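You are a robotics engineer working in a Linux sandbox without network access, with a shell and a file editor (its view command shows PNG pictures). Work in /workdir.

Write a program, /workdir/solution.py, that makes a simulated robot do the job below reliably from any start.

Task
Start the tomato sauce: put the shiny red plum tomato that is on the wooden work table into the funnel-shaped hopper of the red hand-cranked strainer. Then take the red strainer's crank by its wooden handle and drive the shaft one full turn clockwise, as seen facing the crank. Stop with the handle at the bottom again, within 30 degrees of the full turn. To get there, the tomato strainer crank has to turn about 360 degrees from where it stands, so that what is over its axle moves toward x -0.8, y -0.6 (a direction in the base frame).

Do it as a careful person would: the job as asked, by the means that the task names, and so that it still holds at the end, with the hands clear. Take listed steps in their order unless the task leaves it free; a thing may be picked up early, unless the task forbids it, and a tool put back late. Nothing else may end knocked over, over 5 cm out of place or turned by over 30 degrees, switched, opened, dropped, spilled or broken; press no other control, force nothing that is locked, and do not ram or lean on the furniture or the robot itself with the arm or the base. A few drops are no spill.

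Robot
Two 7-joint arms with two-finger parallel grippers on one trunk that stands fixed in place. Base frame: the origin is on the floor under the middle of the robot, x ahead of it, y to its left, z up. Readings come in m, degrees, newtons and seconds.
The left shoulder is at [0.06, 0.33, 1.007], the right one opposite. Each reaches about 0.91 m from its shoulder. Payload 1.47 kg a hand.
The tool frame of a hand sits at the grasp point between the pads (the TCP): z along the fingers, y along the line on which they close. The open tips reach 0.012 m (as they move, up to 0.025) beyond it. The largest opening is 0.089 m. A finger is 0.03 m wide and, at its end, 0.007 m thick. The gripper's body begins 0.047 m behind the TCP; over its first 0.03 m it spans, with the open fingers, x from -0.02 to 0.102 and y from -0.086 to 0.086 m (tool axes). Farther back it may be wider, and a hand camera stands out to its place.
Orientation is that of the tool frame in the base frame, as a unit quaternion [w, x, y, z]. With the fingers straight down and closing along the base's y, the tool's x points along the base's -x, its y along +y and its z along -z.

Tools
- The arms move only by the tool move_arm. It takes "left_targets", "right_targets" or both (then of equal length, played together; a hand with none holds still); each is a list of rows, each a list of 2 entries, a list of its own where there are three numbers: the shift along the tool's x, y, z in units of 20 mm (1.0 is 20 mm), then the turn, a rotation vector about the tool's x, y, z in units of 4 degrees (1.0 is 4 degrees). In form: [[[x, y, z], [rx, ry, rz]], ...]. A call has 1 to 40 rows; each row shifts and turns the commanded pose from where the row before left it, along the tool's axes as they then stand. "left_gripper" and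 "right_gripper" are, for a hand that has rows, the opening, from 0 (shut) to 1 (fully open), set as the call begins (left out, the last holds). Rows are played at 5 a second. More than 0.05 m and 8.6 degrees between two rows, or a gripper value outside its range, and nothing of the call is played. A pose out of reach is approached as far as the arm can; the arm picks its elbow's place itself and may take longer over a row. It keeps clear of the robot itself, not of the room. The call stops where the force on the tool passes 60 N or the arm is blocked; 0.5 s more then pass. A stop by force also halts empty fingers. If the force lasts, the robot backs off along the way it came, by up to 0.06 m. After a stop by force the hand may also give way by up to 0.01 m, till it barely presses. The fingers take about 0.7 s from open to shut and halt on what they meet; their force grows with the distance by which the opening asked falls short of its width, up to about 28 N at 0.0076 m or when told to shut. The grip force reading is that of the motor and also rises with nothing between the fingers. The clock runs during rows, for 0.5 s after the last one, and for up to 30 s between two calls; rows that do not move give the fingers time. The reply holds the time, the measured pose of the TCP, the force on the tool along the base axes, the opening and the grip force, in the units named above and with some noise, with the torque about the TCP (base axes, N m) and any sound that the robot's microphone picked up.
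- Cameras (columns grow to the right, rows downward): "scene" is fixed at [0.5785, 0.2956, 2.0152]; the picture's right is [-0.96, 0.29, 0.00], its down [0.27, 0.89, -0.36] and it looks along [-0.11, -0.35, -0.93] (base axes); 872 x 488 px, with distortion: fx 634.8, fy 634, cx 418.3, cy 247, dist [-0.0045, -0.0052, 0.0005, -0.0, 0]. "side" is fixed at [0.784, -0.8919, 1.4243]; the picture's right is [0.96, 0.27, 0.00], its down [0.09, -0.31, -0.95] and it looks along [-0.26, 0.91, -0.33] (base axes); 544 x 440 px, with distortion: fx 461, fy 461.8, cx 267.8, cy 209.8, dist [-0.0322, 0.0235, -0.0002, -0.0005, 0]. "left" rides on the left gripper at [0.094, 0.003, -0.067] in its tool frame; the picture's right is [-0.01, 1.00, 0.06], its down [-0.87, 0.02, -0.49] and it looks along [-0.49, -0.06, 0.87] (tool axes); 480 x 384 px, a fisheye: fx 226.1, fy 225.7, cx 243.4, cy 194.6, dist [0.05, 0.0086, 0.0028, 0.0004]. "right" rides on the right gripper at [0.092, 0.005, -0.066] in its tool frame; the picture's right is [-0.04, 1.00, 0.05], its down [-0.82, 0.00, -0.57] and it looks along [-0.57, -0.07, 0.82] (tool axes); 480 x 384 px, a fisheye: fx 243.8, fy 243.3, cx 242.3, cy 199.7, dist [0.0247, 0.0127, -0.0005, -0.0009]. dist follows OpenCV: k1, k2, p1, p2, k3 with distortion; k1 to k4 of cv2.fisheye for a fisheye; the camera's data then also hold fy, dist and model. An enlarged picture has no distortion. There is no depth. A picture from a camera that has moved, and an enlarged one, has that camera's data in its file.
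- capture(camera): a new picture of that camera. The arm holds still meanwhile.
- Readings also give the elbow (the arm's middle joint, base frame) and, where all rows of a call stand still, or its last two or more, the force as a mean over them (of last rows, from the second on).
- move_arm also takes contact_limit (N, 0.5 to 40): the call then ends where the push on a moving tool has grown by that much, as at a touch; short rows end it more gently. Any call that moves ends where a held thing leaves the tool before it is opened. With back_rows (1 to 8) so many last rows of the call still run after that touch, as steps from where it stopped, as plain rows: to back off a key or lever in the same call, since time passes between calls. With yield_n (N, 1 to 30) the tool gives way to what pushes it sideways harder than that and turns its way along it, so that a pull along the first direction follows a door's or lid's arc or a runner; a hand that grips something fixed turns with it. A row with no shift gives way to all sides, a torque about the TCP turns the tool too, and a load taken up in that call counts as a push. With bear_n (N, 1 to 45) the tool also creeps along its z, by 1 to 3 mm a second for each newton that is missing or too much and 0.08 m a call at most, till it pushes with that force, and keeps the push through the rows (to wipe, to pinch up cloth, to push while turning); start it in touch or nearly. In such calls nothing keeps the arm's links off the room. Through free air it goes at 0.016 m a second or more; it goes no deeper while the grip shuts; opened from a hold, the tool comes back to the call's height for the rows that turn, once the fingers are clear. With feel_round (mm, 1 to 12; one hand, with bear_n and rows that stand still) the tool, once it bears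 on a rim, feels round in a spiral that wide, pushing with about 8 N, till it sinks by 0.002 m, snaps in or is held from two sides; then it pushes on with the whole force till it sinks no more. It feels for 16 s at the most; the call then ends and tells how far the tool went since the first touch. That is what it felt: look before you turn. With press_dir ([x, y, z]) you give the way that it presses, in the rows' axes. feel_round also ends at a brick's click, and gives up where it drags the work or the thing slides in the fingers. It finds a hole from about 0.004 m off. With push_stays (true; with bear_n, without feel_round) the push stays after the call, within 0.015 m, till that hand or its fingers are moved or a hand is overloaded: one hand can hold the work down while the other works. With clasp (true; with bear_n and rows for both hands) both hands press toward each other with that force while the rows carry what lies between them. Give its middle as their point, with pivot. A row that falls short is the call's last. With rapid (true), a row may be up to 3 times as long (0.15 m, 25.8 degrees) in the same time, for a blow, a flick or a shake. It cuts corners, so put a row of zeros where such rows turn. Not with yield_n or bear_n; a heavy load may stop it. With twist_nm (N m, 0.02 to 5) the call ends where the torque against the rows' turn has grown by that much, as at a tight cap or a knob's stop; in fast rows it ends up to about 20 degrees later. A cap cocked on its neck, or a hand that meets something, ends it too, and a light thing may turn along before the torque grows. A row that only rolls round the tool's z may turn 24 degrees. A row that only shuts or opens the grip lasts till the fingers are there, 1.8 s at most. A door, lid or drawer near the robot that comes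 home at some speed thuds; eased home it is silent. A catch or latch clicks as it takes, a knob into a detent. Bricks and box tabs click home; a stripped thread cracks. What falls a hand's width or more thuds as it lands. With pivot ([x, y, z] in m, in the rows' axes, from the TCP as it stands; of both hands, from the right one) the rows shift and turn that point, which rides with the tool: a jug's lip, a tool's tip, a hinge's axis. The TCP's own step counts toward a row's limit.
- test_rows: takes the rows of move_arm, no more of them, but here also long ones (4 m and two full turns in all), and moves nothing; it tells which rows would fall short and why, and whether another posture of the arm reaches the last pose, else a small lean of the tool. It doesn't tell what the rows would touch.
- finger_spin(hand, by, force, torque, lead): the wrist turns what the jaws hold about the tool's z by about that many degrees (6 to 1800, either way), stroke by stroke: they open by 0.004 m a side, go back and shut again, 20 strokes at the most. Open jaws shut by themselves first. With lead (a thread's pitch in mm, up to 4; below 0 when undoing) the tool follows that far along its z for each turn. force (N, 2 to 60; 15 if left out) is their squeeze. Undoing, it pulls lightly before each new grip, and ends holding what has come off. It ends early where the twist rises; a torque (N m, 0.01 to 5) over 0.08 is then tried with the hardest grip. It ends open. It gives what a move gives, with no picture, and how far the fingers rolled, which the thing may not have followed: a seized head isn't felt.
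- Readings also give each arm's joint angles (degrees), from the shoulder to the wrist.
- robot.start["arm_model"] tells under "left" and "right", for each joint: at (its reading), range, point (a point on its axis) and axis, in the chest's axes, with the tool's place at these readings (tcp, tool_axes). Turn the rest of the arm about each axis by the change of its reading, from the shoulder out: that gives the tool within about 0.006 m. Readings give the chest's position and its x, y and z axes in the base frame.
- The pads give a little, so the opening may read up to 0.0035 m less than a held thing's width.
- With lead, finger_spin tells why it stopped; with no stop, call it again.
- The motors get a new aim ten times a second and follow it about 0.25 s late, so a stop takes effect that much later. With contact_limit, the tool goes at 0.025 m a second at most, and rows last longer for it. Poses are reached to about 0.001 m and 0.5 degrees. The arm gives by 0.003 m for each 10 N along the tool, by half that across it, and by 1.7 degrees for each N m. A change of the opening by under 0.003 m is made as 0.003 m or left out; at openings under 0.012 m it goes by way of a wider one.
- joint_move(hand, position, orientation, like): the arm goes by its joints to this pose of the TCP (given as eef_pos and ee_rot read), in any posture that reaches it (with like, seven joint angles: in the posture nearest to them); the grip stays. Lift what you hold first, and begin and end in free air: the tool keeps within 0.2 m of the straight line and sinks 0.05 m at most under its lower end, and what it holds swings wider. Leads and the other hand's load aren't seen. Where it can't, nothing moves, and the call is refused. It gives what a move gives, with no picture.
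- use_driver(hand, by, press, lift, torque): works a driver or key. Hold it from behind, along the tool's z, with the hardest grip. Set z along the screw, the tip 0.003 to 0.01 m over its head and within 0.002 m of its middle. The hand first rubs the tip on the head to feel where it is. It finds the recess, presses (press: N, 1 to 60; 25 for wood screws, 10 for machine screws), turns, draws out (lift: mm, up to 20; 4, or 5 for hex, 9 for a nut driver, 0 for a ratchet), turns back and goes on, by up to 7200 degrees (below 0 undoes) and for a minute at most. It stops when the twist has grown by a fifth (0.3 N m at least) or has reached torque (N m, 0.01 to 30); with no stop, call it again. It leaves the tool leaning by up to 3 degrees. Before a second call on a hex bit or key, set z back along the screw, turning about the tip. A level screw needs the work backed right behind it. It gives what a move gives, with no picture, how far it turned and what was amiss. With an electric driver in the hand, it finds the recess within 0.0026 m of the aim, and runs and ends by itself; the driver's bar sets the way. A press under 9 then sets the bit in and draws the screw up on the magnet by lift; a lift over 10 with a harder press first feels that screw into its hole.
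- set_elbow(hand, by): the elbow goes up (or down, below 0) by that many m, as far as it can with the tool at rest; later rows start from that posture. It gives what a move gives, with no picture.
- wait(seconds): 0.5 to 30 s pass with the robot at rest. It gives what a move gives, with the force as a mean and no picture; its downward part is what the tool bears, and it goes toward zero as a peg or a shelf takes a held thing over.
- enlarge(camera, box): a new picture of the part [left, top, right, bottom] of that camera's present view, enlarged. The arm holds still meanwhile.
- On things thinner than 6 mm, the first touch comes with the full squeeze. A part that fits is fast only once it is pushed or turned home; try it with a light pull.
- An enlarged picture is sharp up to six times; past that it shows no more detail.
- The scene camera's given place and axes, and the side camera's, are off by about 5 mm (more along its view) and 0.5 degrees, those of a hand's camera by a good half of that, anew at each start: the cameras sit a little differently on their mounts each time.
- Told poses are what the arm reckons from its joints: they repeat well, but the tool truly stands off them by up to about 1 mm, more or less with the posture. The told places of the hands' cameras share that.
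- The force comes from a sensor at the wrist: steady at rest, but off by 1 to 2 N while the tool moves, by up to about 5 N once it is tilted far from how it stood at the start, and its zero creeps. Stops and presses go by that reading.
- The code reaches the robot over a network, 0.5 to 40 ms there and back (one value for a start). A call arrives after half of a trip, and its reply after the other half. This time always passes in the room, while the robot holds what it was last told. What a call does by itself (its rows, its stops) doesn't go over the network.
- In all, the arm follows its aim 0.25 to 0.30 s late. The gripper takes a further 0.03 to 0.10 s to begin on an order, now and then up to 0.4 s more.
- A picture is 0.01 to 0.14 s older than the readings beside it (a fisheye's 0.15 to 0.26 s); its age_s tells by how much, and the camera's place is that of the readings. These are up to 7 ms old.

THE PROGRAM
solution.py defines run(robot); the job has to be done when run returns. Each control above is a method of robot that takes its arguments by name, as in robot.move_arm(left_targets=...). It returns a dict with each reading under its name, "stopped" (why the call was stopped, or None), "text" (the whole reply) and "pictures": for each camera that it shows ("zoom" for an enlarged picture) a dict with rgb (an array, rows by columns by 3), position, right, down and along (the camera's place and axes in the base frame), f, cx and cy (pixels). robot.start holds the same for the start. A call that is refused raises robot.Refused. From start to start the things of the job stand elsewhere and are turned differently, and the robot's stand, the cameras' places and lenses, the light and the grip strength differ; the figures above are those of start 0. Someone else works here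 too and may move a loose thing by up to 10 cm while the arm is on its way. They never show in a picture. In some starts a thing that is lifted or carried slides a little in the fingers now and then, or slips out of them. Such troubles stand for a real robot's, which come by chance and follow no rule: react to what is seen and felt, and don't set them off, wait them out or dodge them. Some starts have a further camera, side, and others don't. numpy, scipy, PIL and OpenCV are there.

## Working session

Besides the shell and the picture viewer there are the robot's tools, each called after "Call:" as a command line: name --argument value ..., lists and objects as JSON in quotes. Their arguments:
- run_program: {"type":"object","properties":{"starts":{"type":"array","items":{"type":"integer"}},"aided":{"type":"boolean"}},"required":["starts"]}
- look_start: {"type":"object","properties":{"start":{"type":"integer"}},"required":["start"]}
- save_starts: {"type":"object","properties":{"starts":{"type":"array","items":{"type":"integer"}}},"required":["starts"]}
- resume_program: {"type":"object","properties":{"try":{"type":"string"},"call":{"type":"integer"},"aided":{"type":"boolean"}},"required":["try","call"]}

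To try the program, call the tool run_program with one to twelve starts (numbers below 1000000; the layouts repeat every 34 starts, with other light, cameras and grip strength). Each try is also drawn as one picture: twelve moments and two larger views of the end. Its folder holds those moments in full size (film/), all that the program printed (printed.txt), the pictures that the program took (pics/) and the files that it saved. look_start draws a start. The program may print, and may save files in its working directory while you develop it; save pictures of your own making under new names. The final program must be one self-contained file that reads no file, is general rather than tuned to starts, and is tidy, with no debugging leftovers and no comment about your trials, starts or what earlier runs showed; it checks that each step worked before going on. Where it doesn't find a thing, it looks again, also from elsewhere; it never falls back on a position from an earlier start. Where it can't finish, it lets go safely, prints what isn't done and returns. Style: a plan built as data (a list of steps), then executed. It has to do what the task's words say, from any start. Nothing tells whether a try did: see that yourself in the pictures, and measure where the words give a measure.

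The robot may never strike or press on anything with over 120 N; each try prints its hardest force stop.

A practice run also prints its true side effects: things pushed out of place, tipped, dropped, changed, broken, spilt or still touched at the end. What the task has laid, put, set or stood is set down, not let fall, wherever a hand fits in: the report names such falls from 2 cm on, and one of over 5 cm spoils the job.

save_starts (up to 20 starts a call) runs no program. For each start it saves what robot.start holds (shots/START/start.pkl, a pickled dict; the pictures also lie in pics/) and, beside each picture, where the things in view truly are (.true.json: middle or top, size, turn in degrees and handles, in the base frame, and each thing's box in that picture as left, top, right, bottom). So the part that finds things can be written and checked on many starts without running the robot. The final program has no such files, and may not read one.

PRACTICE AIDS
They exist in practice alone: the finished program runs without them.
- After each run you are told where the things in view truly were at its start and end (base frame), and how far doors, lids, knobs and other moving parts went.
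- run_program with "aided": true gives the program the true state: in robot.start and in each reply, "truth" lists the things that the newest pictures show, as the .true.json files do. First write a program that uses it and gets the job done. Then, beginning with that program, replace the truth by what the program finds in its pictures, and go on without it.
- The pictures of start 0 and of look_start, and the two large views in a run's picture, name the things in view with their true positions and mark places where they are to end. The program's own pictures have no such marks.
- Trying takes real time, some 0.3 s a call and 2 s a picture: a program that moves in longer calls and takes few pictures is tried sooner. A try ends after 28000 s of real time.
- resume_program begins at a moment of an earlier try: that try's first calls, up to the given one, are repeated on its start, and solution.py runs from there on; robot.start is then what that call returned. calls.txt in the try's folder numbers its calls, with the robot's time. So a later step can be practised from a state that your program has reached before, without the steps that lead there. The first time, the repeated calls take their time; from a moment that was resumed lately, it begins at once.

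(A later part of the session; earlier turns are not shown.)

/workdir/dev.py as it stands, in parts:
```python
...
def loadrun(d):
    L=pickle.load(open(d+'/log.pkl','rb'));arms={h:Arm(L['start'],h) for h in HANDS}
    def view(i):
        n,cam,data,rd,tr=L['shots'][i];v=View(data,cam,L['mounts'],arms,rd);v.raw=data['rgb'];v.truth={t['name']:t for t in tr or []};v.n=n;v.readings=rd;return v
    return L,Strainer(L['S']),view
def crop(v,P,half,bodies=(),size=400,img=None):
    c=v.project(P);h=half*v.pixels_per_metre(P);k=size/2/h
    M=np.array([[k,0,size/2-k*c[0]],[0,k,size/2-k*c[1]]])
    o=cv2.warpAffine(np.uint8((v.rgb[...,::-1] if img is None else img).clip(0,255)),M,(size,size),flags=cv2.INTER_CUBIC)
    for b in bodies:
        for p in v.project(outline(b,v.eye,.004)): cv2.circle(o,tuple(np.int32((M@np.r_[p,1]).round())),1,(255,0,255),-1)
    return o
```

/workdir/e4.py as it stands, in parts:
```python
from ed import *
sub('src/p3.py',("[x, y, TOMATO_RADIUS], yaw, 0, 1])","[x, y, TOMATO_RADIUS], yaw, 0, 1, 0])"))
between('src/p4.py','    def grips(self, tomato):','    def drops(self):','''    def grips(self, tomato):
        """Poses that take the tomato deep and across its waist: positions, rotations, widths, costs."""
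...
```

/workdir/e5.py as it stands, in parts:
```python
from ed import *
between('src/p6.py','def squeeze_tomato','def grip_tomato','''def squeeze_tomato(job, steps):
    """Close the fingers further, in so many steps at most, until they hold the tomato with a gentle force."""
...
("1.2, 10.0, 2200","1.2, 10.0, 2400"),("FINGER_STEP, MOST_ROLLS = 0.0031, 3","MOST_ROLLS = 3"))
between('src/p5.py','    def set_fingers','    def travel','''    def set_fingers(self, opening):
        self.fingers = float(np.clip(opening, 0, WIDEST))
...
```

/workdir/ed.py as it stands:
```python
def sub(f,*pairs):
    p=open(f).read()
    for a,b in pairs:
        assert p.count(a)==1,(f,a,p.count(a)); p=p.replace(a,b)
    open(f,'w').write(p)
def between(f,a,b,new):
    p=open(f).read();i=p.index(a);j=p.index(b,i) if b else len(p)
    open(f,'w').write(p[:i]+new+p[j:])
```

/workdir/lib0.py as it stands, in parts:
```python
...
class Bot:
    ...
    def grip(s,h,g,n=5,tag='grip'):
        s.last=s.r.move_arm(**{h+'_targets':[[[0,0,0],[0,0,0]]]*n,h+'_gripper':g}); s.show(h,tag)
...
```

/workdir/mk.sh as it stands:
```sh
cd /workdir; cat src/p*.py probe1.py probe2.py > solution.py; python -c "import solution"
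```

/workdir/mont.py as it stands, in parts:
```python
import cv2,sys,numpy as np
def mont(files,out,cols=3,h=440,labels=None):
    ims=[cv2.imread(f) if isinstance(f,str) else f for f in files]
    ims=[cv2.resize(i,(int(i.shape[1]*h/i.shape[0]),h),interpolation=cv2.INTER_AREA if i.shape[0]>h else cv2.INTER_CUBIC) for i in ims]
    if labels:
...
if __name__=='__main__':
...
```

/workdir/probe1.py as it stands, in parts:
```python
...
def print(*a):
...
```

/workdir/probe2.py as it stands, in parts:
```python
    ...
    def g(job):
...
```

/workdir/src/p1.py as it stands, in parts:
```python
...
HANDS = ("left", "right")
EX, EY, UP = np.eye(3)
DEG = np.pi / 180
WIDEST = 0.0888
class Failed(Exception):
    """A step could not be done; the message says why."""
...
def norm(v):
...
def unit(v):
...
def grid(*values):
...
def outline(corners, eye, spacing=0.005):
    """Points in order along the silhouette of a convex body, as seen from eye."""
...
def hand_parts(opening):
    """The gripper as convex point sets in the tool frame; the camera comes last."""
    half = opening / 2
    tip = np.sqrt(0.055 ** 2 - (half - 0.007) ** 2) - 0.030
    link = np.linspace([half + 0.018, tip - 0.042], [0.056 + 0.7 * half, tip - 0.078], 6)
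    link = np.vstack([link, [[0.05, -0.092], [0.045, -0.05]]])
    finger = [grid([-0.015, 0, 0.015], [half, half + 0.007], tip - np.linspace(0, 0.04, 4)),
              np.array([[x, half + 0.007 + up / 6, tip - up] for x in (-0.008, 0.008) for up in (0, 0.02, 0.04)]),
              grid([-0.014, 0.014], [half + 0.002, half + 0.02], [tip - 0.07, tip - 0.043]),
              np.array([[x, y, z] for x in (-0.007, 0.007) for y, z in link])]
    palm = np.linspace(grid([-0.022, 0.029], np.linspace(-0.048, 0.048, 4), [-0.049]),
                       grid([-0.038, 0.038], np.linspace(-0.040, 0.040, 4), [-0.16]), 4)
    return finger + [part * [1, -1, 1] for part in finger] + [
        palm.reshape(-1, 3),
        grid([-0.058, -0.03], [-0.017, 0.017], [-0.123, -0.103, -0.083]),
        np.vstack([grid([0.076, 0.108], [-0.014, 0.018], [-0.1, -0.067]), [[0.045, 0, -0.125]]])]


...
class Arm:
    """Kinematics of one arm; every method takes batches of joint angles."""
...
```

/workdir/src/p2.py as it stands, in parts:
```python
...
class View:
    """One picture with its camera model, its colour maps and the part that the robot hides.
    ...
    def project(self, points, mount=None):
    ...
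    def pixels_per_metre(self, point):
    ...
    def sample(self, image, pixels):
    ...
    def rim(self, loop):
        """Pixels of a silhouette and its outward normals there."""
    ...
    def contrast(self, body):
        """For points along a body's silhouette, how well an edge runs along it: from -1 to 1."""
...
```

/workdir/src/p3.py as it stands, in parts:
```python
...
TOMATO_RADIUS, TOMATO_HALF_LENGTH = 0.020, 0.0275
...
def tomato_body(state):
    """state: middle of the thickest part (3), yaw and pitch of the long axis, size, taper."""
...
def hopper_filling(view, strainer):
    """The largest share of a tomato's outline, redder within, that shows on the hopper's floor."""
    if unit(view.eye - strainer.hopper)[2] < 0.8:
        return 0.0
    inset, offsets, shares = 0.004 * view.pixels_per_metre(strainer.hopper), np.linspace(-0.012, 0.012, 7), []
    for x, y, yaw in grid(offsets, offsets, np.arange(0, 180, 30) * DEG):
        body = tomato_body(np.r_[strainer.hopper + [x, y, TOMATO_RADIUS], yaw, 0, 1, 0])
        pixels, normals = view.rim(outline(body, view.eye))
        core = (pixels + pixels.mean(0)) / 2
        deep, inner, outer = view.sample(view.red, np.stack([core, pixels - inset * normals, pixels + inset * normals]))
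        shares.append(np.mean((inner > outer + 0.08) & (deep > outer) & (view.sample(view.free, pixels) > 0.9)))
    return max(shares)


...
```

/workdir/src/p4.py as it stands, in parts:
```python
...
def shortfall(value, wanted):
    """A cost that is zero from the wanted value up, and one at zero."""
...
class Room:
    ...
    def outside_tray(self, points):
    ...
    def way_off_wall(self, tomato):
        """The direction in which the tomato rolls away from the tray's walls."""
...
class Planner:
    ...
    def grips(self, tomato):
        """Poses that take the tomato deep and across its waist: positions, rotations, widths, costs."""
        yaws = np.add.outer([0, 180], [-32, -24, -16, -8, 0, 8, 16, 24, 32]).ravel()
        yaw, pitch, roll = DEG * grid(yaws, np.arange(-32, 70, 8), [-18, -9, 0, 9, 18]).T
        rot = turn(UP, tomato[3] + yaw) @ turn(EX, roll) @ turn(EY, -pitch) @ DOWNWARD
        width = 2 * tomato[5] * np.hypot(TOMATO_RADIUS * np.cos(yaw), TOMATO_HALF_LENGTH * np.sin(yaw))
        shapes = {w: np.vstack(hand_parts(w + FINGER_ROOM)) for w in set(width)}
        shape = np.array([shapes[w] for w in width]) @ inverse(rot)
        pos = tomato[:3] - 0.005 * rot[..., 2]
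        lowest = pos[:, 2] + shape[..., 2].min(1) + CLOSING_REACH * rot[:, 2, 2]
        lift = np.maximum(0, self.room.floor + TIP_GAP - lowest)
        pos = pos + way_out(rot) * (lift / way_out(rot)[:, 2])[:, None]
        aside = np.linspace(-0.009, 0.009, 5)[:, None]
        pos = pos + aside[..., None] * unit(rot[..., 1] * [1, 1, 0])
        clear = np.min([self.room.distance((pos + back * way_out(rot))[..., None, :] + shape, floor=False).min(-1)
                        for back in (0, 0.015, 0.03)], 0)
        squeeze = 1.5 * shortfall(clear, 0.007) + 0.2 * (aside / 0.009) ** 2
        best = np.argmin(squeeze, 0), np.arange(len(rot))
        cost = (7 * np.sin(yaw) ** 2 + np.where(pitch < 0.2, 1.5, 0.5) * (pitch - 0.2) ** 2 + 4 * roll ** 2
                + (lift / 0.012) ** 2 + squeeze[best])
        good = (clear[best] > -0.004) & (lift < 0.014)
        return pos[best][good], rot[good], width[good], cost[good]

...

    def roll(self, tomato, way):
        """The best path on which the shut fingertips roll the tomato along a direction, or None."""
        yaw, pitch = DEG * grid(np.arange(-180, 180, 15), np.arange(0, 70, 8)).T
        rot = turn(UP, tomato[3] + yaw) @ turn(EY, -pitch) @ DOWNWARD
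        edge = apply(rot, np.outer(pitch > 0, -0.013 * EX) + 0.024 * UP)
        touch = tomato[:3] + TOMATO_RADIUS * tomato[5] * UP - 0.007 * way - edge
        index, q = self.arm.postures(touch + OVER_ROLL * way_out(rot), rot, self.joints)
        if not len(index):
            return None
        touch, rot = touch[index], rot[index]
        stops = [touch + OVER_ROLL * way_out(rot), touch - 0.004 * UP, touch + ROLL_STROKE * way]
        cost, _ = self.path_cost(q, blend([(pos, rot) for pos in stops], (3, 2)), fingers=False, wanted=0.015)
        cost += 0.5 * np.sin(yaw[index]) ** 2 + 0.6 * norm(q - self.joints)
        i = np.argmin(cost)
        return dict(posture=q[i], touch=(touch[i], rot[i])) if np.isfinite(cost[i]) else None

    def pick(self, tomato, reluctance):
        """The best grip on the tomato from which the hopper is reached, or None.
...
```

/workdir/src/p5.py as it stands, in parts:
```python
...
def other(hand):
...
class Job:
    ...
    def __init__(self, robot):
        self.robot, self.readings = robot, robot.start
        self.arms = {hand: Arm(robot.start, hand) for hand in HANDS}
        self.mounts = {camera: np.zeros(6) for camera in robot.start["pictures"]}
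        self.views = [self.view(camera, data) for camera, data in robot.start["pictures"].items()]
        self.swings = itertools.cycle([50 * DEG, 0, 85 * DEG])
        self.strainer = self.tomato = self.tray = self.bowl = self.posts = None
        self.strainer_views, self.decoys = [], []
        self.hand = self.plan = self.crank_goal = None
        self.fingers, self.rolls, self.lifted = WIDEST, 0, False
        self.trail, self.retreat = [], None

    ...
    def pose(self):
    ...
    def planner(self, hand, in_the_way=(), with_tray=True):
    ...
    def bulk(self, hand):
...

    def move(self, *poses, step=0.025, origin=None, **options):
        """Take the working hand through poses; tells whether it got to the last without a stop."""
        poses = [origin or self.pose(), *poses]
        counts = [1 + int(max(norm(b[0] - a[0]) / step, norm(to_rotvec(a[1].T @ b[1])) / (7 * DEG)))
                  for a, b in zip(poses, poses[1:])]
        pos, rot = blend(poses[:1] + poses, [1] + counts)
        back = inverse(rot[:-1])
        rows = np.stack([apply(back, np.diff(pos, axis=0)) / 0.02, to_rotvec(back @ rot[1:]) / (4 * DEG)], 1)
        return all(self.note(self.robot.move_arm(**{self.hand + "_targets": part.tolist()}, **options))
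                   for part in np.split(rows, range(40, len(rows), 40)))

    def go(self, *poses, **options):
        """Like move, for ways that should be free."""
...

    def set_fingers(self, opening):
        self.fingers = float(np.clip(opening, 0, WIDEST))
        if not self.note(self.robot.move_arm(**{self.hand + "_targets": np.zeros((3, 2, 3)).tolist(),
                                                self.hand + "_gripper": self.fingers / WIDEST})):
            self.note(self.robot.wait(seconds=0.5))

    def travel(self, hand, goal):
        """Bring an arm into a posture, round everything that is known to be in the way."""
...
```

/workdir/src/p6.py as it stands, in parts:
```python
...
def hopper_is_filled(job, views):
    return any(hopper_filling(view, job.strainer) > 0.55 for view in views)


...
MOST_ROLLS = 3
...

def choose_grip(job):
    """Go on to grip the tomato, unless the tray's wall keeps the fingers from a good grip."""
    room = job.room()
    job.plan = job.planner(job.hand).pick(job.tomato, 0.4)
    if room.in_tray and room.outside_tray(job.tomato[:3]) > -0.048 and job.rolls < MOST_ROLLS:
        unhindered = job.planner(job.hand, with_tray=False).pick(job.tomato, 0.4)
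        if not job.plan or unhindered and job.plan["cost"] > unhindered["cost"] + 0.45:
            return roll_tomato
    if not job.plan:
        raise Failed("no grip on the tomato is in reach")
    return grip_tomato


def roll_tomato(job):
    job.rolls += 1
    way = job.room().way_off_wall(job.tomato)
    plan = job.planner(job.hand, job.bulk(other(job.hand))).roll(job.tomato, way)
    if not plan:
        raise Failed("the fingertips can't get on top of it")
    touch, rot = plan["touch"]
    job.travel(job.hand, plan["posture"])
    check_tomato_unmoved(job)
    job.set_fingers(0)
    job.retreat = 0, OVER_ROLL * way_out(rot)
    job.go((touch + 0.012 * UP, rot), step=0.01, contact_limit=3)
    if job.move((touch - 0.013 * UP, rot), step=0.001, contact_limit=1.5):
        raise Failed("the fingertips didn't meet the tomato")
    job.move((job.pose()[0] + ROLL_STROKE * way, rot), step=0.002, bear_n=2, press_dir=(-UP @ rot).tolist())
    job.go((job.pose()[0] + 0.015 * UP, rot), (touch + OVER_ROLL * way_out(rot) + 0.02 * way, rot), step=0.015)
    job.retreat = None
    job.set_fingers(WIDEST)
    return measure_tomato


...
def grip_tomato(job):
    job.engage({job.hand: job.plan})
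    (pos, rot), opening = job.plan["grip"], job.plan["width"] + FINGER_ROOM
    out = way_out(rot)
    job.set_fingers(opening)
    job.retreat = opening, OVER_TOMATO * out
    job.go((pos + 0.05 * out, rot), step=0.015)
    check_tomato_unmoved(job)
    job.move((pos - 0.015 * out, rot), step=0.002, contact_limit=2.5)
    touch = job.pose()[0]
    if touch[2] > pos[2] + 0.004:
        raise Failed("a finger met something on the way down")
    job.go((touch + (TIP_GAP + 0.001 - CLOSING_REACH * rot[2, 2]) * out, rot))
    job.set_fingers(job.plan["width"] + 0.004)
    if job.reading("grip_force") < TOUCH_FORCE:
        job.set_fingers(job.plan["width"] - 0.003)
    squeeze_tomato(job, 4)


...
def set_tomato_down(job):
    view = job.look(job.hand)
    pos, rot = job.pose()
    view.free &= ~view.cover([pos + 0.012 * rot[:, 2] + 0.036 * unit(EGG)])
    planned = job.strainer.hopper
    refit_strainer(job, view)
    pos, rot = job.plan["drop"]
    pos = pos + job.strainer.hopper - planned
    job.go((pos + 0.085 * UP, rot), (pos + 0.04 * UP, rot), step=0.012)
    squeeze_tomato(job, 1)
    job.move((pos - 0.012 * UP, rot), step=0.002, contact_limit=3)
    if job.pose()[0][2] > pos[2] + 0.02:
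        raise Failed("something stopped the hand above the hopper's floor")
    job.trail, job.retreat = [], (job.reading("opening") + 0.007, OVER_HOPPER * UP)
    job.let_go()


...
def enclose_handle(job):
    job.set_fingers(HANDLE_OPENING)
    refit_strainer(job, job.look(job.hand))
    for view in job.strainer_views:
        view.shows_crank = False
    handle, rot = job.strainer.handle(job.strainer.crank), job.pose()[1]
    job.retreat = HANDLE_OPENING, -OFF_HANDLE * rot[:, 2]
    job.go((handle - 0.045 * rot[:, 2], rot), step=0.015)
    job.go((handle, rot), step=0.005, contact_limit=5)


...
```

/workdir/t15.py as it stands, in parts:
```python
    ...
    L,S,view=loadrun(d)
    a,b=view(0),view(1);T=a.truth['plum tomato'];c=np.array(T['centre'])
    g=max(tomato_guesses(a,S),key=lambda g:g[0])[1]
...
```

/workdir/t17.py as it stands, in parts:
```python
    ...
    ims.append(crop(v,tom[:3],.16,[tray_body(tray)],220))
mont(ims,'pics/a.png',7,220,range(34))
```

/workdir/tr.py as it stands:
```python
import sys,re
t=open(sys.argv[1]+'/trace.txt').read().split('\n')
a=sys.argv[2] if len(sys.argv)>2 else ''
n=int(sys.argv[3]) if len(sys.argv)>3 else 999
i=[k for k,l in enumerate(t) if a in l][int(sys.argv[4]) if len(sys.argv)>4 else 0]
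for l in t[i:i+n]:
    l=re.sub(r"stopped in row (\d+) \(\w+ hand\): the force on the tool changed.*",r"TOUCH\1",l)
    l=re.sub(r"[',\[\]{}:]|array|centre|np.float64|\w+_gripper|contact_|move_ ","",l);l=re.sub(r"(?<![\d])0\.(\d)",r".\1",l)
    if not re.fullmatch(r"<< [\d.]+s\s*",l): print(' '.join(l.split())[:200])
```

```bash
cd /workdir && export OMP_NUM_THREADS=1 OPENBLAS_NUM_THREADS=1; for s in 216 217; do python tr.py runs/016_start$s | grep -E "limit 2.5|^<< .*(cost|\(\()" | cut -c1-150 | head -16; python tr.py runs/016_start$s | grep -A6 "limit 2.5" | tail -6| cut -c1-150; done; cat > t14.py <<'E'
from dev import *
ims=[]
for d in sorted(glob.glob('runs/01[1369]_*')+glob.glob('runs/009_*')):
    L,S,view=loadrun(d)
    for i,sh in enumerate(L['shots']):
        tr={t['name']:t for t in sh[4] or []}
        if 'plum tomato' in tr and norm(np.array(tr['plum tomato']['centre'])-S.hopper)<0.04:
            v=view(i);f=hopper_filling(v,S);print(d[5:],'%.2f %.2f'%(f,hopper_filling(view(i-1),S)),end=' | ')
            if f<.8: ims.append(np.vstack([crop(v,S.hopper+0.02*UP,0.06,img=v.raw[...,::-1],size=220),crop(v,S.hopper+0.02*UP,0.06,img=np.dstack([v.red*128]*3),size=220)]));cv2.putText(ims[-1],d[14:],(3,14),0,.5,(255,255,255))
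            break
cv2.imwrite('pics/a.png',np.hstack(ims))
E
python t14.py
```

```text
<< .1s (( .4107 -.7961 .8836 1.8105 .281 1.0197 .0241) ( .37 -.7968 .8606 .0667 .0755 .0597))
<< 3.0s cost .35 tilt 7 off 0 width .0408 local -.0002 -0. .0067
<< .2s (( .4056 -.7925 .8825 1.773 .2351 1.0467 .0367) ( .368 -.7919 .8585 .0634 .0772 .0577))
<< 3.8s cost .50 tilt 15 off 0 width .0419 local -.0005 .009 .0074
# 13 r 27.0 .3983 -.7979 .9028 F .5 -1.2 .3 o .058 .1 q 82 -68 -96 69 -54 102 -128 limit 2.5 TOUCH21
<< .2s (( .4047 -.7923 .8836 1.8133 .162 1.0459 .0394) ( .3687 -.7923 .8606 .0242 .0756 .059 ))
<< 3.4s cost .19 tilt 7 off 0 width .0418 local -.0001 -0. .0059
<< .2s (( .4051 -.7927 .8824 1.7914 .2235 1.0446 .0209) ( .368 -.792 .8585 .0669 .0773 .0573))
<< 3.9s cost .45 tilt 7 off 0 width .0418 local -.0001 .009 .006
# 36 r 57.2 .3976 -.7959 .9037 F .0 -.6 .1 o .058 .1 q 76 -65 -94 82 -58 93 -125 limit 2.5 TOUCH20
<< .2s (( .4031 -.7921 .8836 1.8428 .1978 1.044 .0401) ( .3682 -.7917 .8606 .0644 .0764 .0597))
<< 3.2s cost .16 tilt 7 off 0 width .0418 local -.0001 0. .006
<< .2s (( .4037 -.7931 .8829 1.8137 .2322 1.0402 .0154) ( .3679 -.7917 .8591 .0607 .0774 .0577))
<< 3.9s cost .33 tilt 7 off 0 width .0416 local -.0001 .0045 .0061
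# 59 r 89.3 .399 -.7948 .8845 F .3 -.9 .7 o .058 .0 q 76 -66 -95 83 -59 91 -126 limit 2.5 TOUCH29
<< 1.8s cost 1.53
# 60 r 90.1 .3997 -.7956 .8897 F .4 -.6 -.2 o .058 .1 q 76 -65 -95 83 -59 92 -126
# 61 r 91.5 .3998 -.7954 .8899 F 1.1 -.3 .3 o .046 .4 q 76 -65 -95 83 -59 92 -126 .0456
# 62 r 92.8 .3999 -.7954 .8901 F .8 -.6 .4 o .0396 .9 q 76 -65 -95 83 -59 92 -126 .0386
# 63 r 94.2 .4 -.7952 .8902 F .5 -.6 .3 o .0376 5.9 q 76 -65 -95 83 -59 92 -126 .0348
# 64 r 95.4 .4 -.7952 .8902 F .6 -.7 .1 o .0372 9.1 q 76 -65 -95 83 -59 92 -126 .0331
>> carry_tomato
<< .1s (( .5088 -.746 .8774 1.7618 .3255 1.0272 .0181) ( .4729 -.7422 .8544 .0398 .0787 .0554))
<< 3.1s cost .38 tilt 7 off 0 width .0411 local -.0001 -0. .0065
<< .2s (( .5099 -.747 .8777 1.7048 .2743 1.0586 .0133) ( .4756 -.7432 .8535 .0507 .0802 .0552))
<< 3.9s cost .31 tilt 7 off 0 width .0423 local -.0001 0. .0056
# 13 r 26.9 .5103 -.7497 .9044 F -.2 .1 .1 o .0579 .0 q 96 -60 -107 70 -49 89 -116 limit 2.5 TOUCH17
<< .2s (( .5105 -.7468 .8775 1.7413 .2305 1.0692 .032 ) ( .4754 -.7437 .8544 .0208 .0795 .0557))
<< 3.0s cost .17 tilt 7 off 0 width .0428 local -0. 0. .0053
<< .2s (( .5102 -.7467 .8776 1.7154 .3001 1.0596 .0273) ( .476 -.7435 .8534 .048 .0804 .0553))
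<< 3.7s cost .28 tilt 7 off 0 width .0424 local -.0001 0. .0055
# 36 r 55.7 .5111 -.749 .9045 F -.3 .0 .6 o .0589 .2 q 96 -61 -105 70 -51 90 -117 limit 2.5 TOUCH16
<< .2s (( .4967 -.7465 .8775 1.7624 .204 1.0698 .1462) ( .475 -.744 .8544 .0255 .0801 .0564))
<< 3.2s cost .17 tilt 7 off 0 width .0428 local -0. -0. .0052
<< .2s (( .4969 -.7453 .8796 1.6774 .3674 1.0235 .1156) ( .4752 -.742 .8562 .026 .0788 .0542))
<< 2.2s cost .29 tilt 7 off 0 width .0409 local -.0001 -0. .0066
# 59 r 85.6 .497 -.7457 .8819 F -.2 .1 .3 o .057 .2 q 91 -62 -104 77 -52 86 -113 limit 2.5 TOUCH29
<< 2.3s cost 1.19
# 60 r 86.3 .4963 -.7462 .887 F -.1 .1 .1 o .057 .0 q 91 -62 -103 77 -52 87 -113
# 61 r 87.6 .4962 -.7463 .8871 F -.3 .0 .0 o .0448 .0 q 91 -62 -103 77 -52 87 -113 .0449
# 62 r 88.9 .4967 -.7455 .8871 F .0 .0 .0 o .0403 5.8 q 91 -62 -103 77 -52 87 -113 .0379
# 63 r 90.3 .4963 -.7464 .8874 F .1 .5 .2 o .04 8.6 q 91 -62 -103 77 -52 87 -113 .0362
>> carry_tomato
# 64 r 91.8 .4973 -.7506 .977 F .0 .2 -1.7 o .04 8.9 q 95 -57 -101 64 -48 98 -116
009_start0 0.97 0.43 | 009_start19 0.75 0.28 | 009_start29 0.76 0.24 | 009_start33 1.00 0.36 | 011_start0 0.97 0.30 | 011_start25 0.92 0.24 | 011_start9 1.00 0.41 | 013_start0 0.92 0.35 | 013_start11 1.00 0.81 | 013_start2 0.67 0.44 | 013_start26 0.78 0.50 | 013_start28 0.86 0.43 | 013_start7 0.82 0.32 | 016_start205 0.92 0.44 | 016_start207 0.57 0.39 | 016_start208 1.00 0.28 | 016_start209 1.00 0.19 | 016_start210 0.95 0.76 | 016_start212 0.81 0.35 | 016_start214 0.95 0.71 | 016_start216 0.85 0.36 | 016_start217 0.79 0.31 | 016_start218 0.89 0.30 | 016_start219 1.00 0.62 | 016_start220 0.51 0.41 | 
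```

View /workdir/pics/a.png

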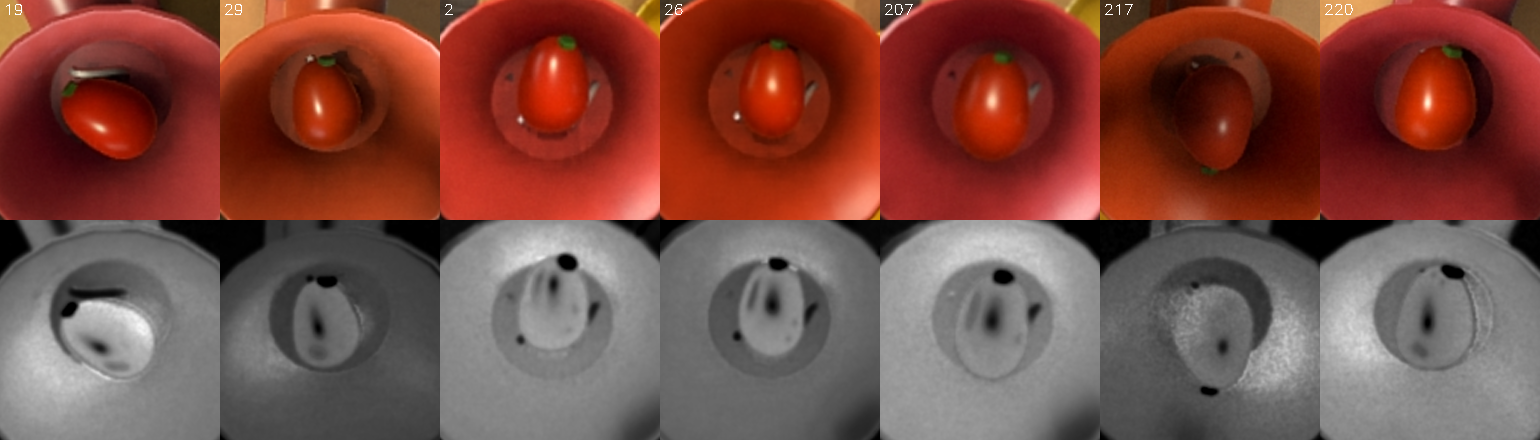

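```bash
cd /workdir && export OMP_NUM_THREADS=1 OPENBLAS_NUM_THREADS=1; python tr.py runs/016_start217 grip_tomato 11 1 | cut -c1-150; grep "limit': 2.5" runs/016_start217/trace.txt | cut -c130-330; cat > t14.py <<'E'
from dev import *
def feats(view,strainer):
    inset, offsets, out = 0.003 * view.pixels_per_metre(strainer.hopper), np.linspace(-0.015, 0.015, 11), []
    sat=np.log((view.rgb[...,0]+12)/(view.rgb[...,2]+12))
    for x, y, yaw in grid(offsets, offsets, np.arange(0, 180, 30) * DEG):
        body = tomato_body(np.r_[strainer.hopper + [x, y, TOMATO_RADIUS], yaw, 0, 1,0])
        pixels, normals = view.rim(outline(body, view.eye))
        core = (pixels + pixels.mean(0)) / 2
        deep, inner, outer = view.sample(sat, np.stack([core, pixels - inset * normals, pixels + inset * normals]))
        fr=view.sample(view.free, pixels) > 0.9
        out.append([np.mean((inner > outer + 0.1) & (deep > outer) & fr),np.mean((inner > outer + 0.1) & fr),np.mean(np.clip((inner - outer)/.2,-1,1) * fr),view.contrast(body).mean()])
    return np.max(out,0)
F=[];E=[];SC=[]
for d in sorted(glob.glob('runs/01[1369]_*')+glob.glob('runs/009_*')):
    L,S,view=loadrun(d);first=True
    arms={h:Arm(L['start'],h) for h in HANDS}
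    for c in ('scene','left','right'):
        v=View(L['start']['pictures'][c],c,L['mounts'],arms,L['start'])
        if unit(v.eye-S.hopper)[2]>.8: E.append(feats(v,S))
    for i,sh in enumerate(L['shots']):
        tr={t['name']:t for t in sh[4] or []}
        if 'plum tomato' in tr and norm(np.array(tr['plum tomato']['centre'])-S.hopper)<0.04:
            if first: F.append(feats(view(i),S));first=False
            elif sh[1]=='scene' and i>len(L['shots'])-5:
                v=view(i)
                if v.sample(v.free,v.project(S.hopper[None]))>.9: SC.append(feats(v,S))
np.set_printoptions(precision=2)
print('filled',np.sort(F,0)[:6].T,'scene',len(SC),np.sort(SC,0)[:6].T,'empty',np.sort(E,0)[-6:].T,sep='\n')
E
python t14.py
```

```text
>> grip_tomato
# 31 joint r 48.4 .5108 -.7515 .9726 F -.2 .4 .1 o .089 .0 q 100 -57 -104 60 -48 98 -119
# 32 r 49.7 .5105 -.7518 .9727 F -.1 .0 -.2 o .0589 .1 q 100 -57 -104 60 -48 98 -119 .0584
# 33 r 50.8 .5115 -.7494 .933 F -.1 .0 .0 o .0589 .0 q 97 -60 -104 66 -49 93 -117
# 35 capture right .509 -.748 .878 yaw -175.0 tilt 17 .452 -.139 .944 now .0 .475 -.742 .872 yaw -177.0 tilt 0
# 36 r 55.7 .5111 -.749 .9045 F -.3 .0 .6 o .0589 .2 q 96 -61 -105 70 -51 90 -117 limit 2.5 TOUCH16
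Could not grip the tomato a finger met something on the way down
# 37 r 56.8 .5112 -.749 .9045 F -.3 .0 .3 o .0589 .0 q 96 -61 -105 70 -51 90 -117 .0584
# 38 r 58.7 .5121 -.7517 .9944 F .3 -.2 -.2 o .0589 .1 q 102 -57 -104 55 -48 102 -120
>> find_tomato
# 40 capture scene .495 -.751 .876 yaw -173.0 tilt 26 .452 -.139 .944 now .0 .476 -.742 .872 yaw -177.0 tilt 0
it': 2.5} stopped in row 17 (right hand): the force on the tool changed by as much as was asked; the commanded pose now 
t': 2.5} stopped in row 16 (right hand): the force on the tool changed by as much as was asked; the commanded pose now 
': 2.5} stopped in row 29 (right hand): the force on the tool changed by as much as was asked; the commanded pose now 
filled
[[0.19 0.28 0.36 0.55 0.62 0.79]
 [0.28 0.44 0.47 0.58 0.68 0.8 ]
 [0.09 0.29 0.33 0.52 0.62 0.76]
 [0.2  0.25 0.25 0.26 0.27 0.29]]
scene
19
[[0.4  0.69 0.78 0.81 0.82 0.84]
 [0.63 0.81 0.83 0.86 0.88 0.94]
 [0.45 0.72 0.79 0.83 0.86 0.91]
 [0.33 0.39 0.4  0.4  0.41 0.41]]
empty
[[0.31 0.31 0.32 0.33 0.33 0.41]
 [0.38 0.41 0.43 0.46 0.48 0.54]
 [0.24 0.25 0.28 0.28 0.3  0.3 ]
 [0.41 0.42 0.42 0.42 0.43 0.45]]
```

```bash
cd /workdir && export OMP_NUM_THREADS=1 OPENBLAS_NUM_THREADS=1; python - <<'E'
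from ed import *
between('t14.py','    sat=','    return np.max','''    r,g,b=np.moveaxis(view.rgb,-1,0)
    maps=[view.red,np.log((r+12)/(g+12)),np.log((r+12)/(g+b+24)),np.log((r+12)/(g+b+60)),np.log((r+12)/(b+12))]
    for x, y, yaw in grid(offsets, offsets, np.arange(0, 180, 30) * DEG):
        body = tomato_body(np.r_[strainer.hopper + [x, y, TOMATO_RADIUS], yaw, 0, 1,0])
        pixels, normals = view.rim(outline(body, view.eye))
        core = (pixels + pixels.mean(0)) / 2
        fr=view.sample(view.free, pixels) > 0.9;o=[]
        for m in maps:
            deep, inner, outer = view.sample(m, np.stack([core, pixels - inset * normals, pixels + inset * normals]))
            o.append(np.mean((inner > outer + 0.08) & (deep > outer) & fr))
        out.append(o)
''')
E
python t14.py
```

```text
filled
[[0.59 0.69 0.69 0.7  0.7  0.73]
 [0.7  0.71 0.78 0.79 0.79 0.84]
 [0.71 0.71 0.74 0.79 0.81 0.82]
 [0.67 0.81 0.82 0.86 0.89 0.95]
 [0.22 0.31 0.39 0.61 0.64 0.79]]
scene
19
[[0.78 0.78 0.8  0.81 0.83 0.83]
 [0.81 0.83 0.84 0.85 0.85 0.86]
 [0.77 0.82 0.83 0.84 0.89 0.89]
 [0.77 0.88 0.94 0.97 1.   1.  ]
 [0.41 0.69 0.79 0.81 0.82 0.88]]
empty
[[0.25 0.25 0.25 0.26 0.29 0.36]
 [0.27 0.27 0.29 0.31 0.31 0.34]
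 [0.31 0.31 0.33 0.33 0.35 0.38]
 [0.3  0.3  0.31 0.32 0.33 0.34]
 [0.34 0.36 0.36 0.37 0.39 0.56]]
```

```bash
cd /workdir && cat > e6.py <<'E'
from ed import *
sub('src/p3.py',
("    inset, offsets, shares = 0.004 * view.pixels_per_metre(strainer.hopper), np.linspace(-0.012, 0.012, 7), []\n",
 "    redness = np.log((view.rgb[..., 0] + 12) / (view.rgb[..., 1] + 12))\n    inset, offsets, shares = 0.003 * view.pixels_per_metre(strainer.hopper), np.linspace(-0.015, 0.015, 11), []\n"),
("view.sample(view.red, np.stack([core","view.sample(redness, np.stack([core"))
sub('src/p1.py',("[[x, half + 0.007 + up / 6, tip - up] for x in (-0.008, 0.008) for up in (0, 0.02, 0.04)]),",
 "[[x, half + 0.007 + up / 4, tip - up] for x, up in grid([-0.01, 0.01], np.linspace(0, 0.04, 7))]),"))
sub('src/p4.py',("np.linspace(-0.009, 0.009, 5)","np.linspace(-0.007, 0.007, 5)"),
 ("1.5 * shortfall(clear, 0.007) + 0.2 * (aside / 0.009) ** 2","shortfall(clear, 0.006) + 0.1 * (aside / 0.007) ** 2"),
 ("(clear[best] > -0.004)","(clear[best] > -0.006)"))
sub('src/p5.py',('''    def set_fingers(''','''    def feel(self, pose, step, force):
        """Move toward a pose until the tool touches something twice in one place; tells whether it did."""
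        for _ in range(6):
            before = self.pose()[0]
            if self.move(pose, step=step, contact_limit=force):
                return False
            if norm(self.pose()[0] - before) < 0.003:
                break
        return True

    def set_fingers('''),
 ("    def move(self, *poses, step=0.025, origin=None, **options):","    def move(self, *poses, step=0.025, **options):"),
 ("[origin or self.pose(), *poses]","[self.pose(), *poses]"),
 ("self.fingers, self.rolls, self.lifted = WIDEST, 0, False","self.fingers, self.rolls = WIDEST, 0\n        self.lifted = self.snagged = False"))
between('src/p6.py','def choose_grip','    touch, rot = plan["touch"]','''def choose_grip(job):
    """Go on to grip the tomato, unless the tray's wall keeps the fingers from a good grip."""
    room = job.room()
    job.plan = job.planner(job.hand).pick(job.tomato, 0.4)
    if room.in_tray and room.outside_tray(job.tomato[:3]) > -0.05 and job.rolls < MOST_ROLLS:
        unhindered = job.planner(job.hand, with_tray=False).pick(job.tomato, 0.4)
        if job.snagged or not job.plan or unhindered and job.plan["cost"] > unhindered["cost"] + 0.6:
            roll = job.planner(job.hand, job.bulk(other(job.hand))).roll(job.tomato)
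            if roll:
                job.plan = roll
                return roll_tomato
    if not job.plan:
        raise Failed("no grip on the tomato is in reach")
    return grip_tomato


def roll_tomato(job):
    job.rolls, job.snagged = job.rolls + 1, False
''')
sub('src/p4.py',('''    def roll(self, tomato, way):
        """The best path on which the shut fingertips roll the tomato along a direction, or None."""
''','''    def roll(self, tomato):
        """The best path on which the shut fingertips roll the tomato off the tray's wall, or None."""
        way = self.room.way_off_wall(tomato)
'''),("touch=(touch[i], rot[i]))","touch=(touch[i], rot[i]), way=way)"))
sub('src/p6.py',
('''    touch, rot = plan["touch"]
    job.travel(job.hand, plan["posture"])
''','''    (touch, rot), way = job.plan["touch"], job.plan["way"]
    job.travel(job.hand, job.plan["posture"])
'''),
('''    job.go((touch + 0.012 * UP, rot), step=0.01, contact_limit=3)
    if job.move((touch - 0.013 * UP, rot), step=0.001, contact_limit=1.5):
''','''    job.go((touch + 0.012 * UP, rot), step=0.01, contact_limit=5)
    if not job.feel((touch - 0.013 * UP, rot), step=0.001, force=1.5):
'''),
('''    job.move((pos - 0.015 * out, rot), step=0.002, contact_limit=2.5)
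    touch = job.pose()[0]
    if touch[2] > pos[2] + 0.004:
''','''    job.feel((pos - 0.015 * out, rot), step=0.002, force=2.5)
    touch = job.pose()[0]
    job.snagged = touch[2] > pos[2] + 0.004
    if job.snagged:
'''),
("    job.move((pos - 0.012 * UP, rot), step=0.002, contact_limit=3)\n","    job.feel((pos - 0.012 * UP, rot), step=0.002, force=2.5)\n"),
("    job.go((handle, rot), step=0.005, contact_limit=5)\n","    if job.feel((handle, rot), step=0.005, force=5):\n        raise Failed(\"a finger met something on the way\")\n"),
("> 0.55 for view","> 0.52 for view"))
E
python e6.py; sh mk.sh; cat > st.py <<'E'
import sys,re,glob,numpy as np
for d in sorted(glob.glob(f'runs/{sys.argv[1]}_*')):
    t=open(d+'/trace.txt').read();step='';g=[];F={}
    for l in t.split('\n'):
        if l.startswith('>>'): step=l[3:]
        m=re.search(r'F \[(.*?)\] o (\S+) (\S+)',l)
        if m:
            F[step]=max(F.get(step,0),np.linalg.norm(eval(m[1])))
            if step in('grip_tomato','carry_tomato','set_tomato_down'): g.append(float(m[3]))
    print(d[9:],'rolls',t.count('>> roll'),'maxgrip',max(g,default=0),'left',t.count('left the tool'),'refused',t.count('REFUSED'),{k[:9]:round(float(v)) for k,v in F.items() if v>3})
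E
python st.py 016
```

```text
start205 rolls 0 maxgrip 10.1 left 0 refused 0 {'turn_cran': 11}
start207 rolls 0 maxgrip 10.3 left 0 refused 0 {'reach_han': 3, 'enclose_h': 3, 'turn_cran': 9}
start208 rolls 0 maxgrip 10.4 left 0 refused 0 {'turn_cran': 11}
start209 rolls 0 maxgrip 11.5 left 0 refused 0 {'turn_cran': 9}
start210 rolls 1 maxgrip 9.1 left 0 refused 0 {'turn_cran': 8}
start212 rolls 1 maxgrip 10.6 left 0 refused 0 {'turn_cran': 8}
start214 rolls 0 maxgrip 9.1 left 0 refused 0 {'turn_cran': 6}
start216 rolls 0 maxgrip 9.3 left 0 refused 0 {'reach_han': 3, 'turn_cran': 10, 'leave_han': 3}
start217 rolls 0 maxgrip 9.5 left 0 refused 0 {'set_tomat': 3, 'turn_cran': 9}
start218 rolls 0 maxgrip 9.4 left 0 refused 0 {'turn_cran': 9}
start219 rolls 0 maxgrip 12.2 left 0 refused 0 {'turn_cran': 12}
start220 rolls 1 maxgrip 9.6 left 0 refused 0 {'turn_cran': 6}
```

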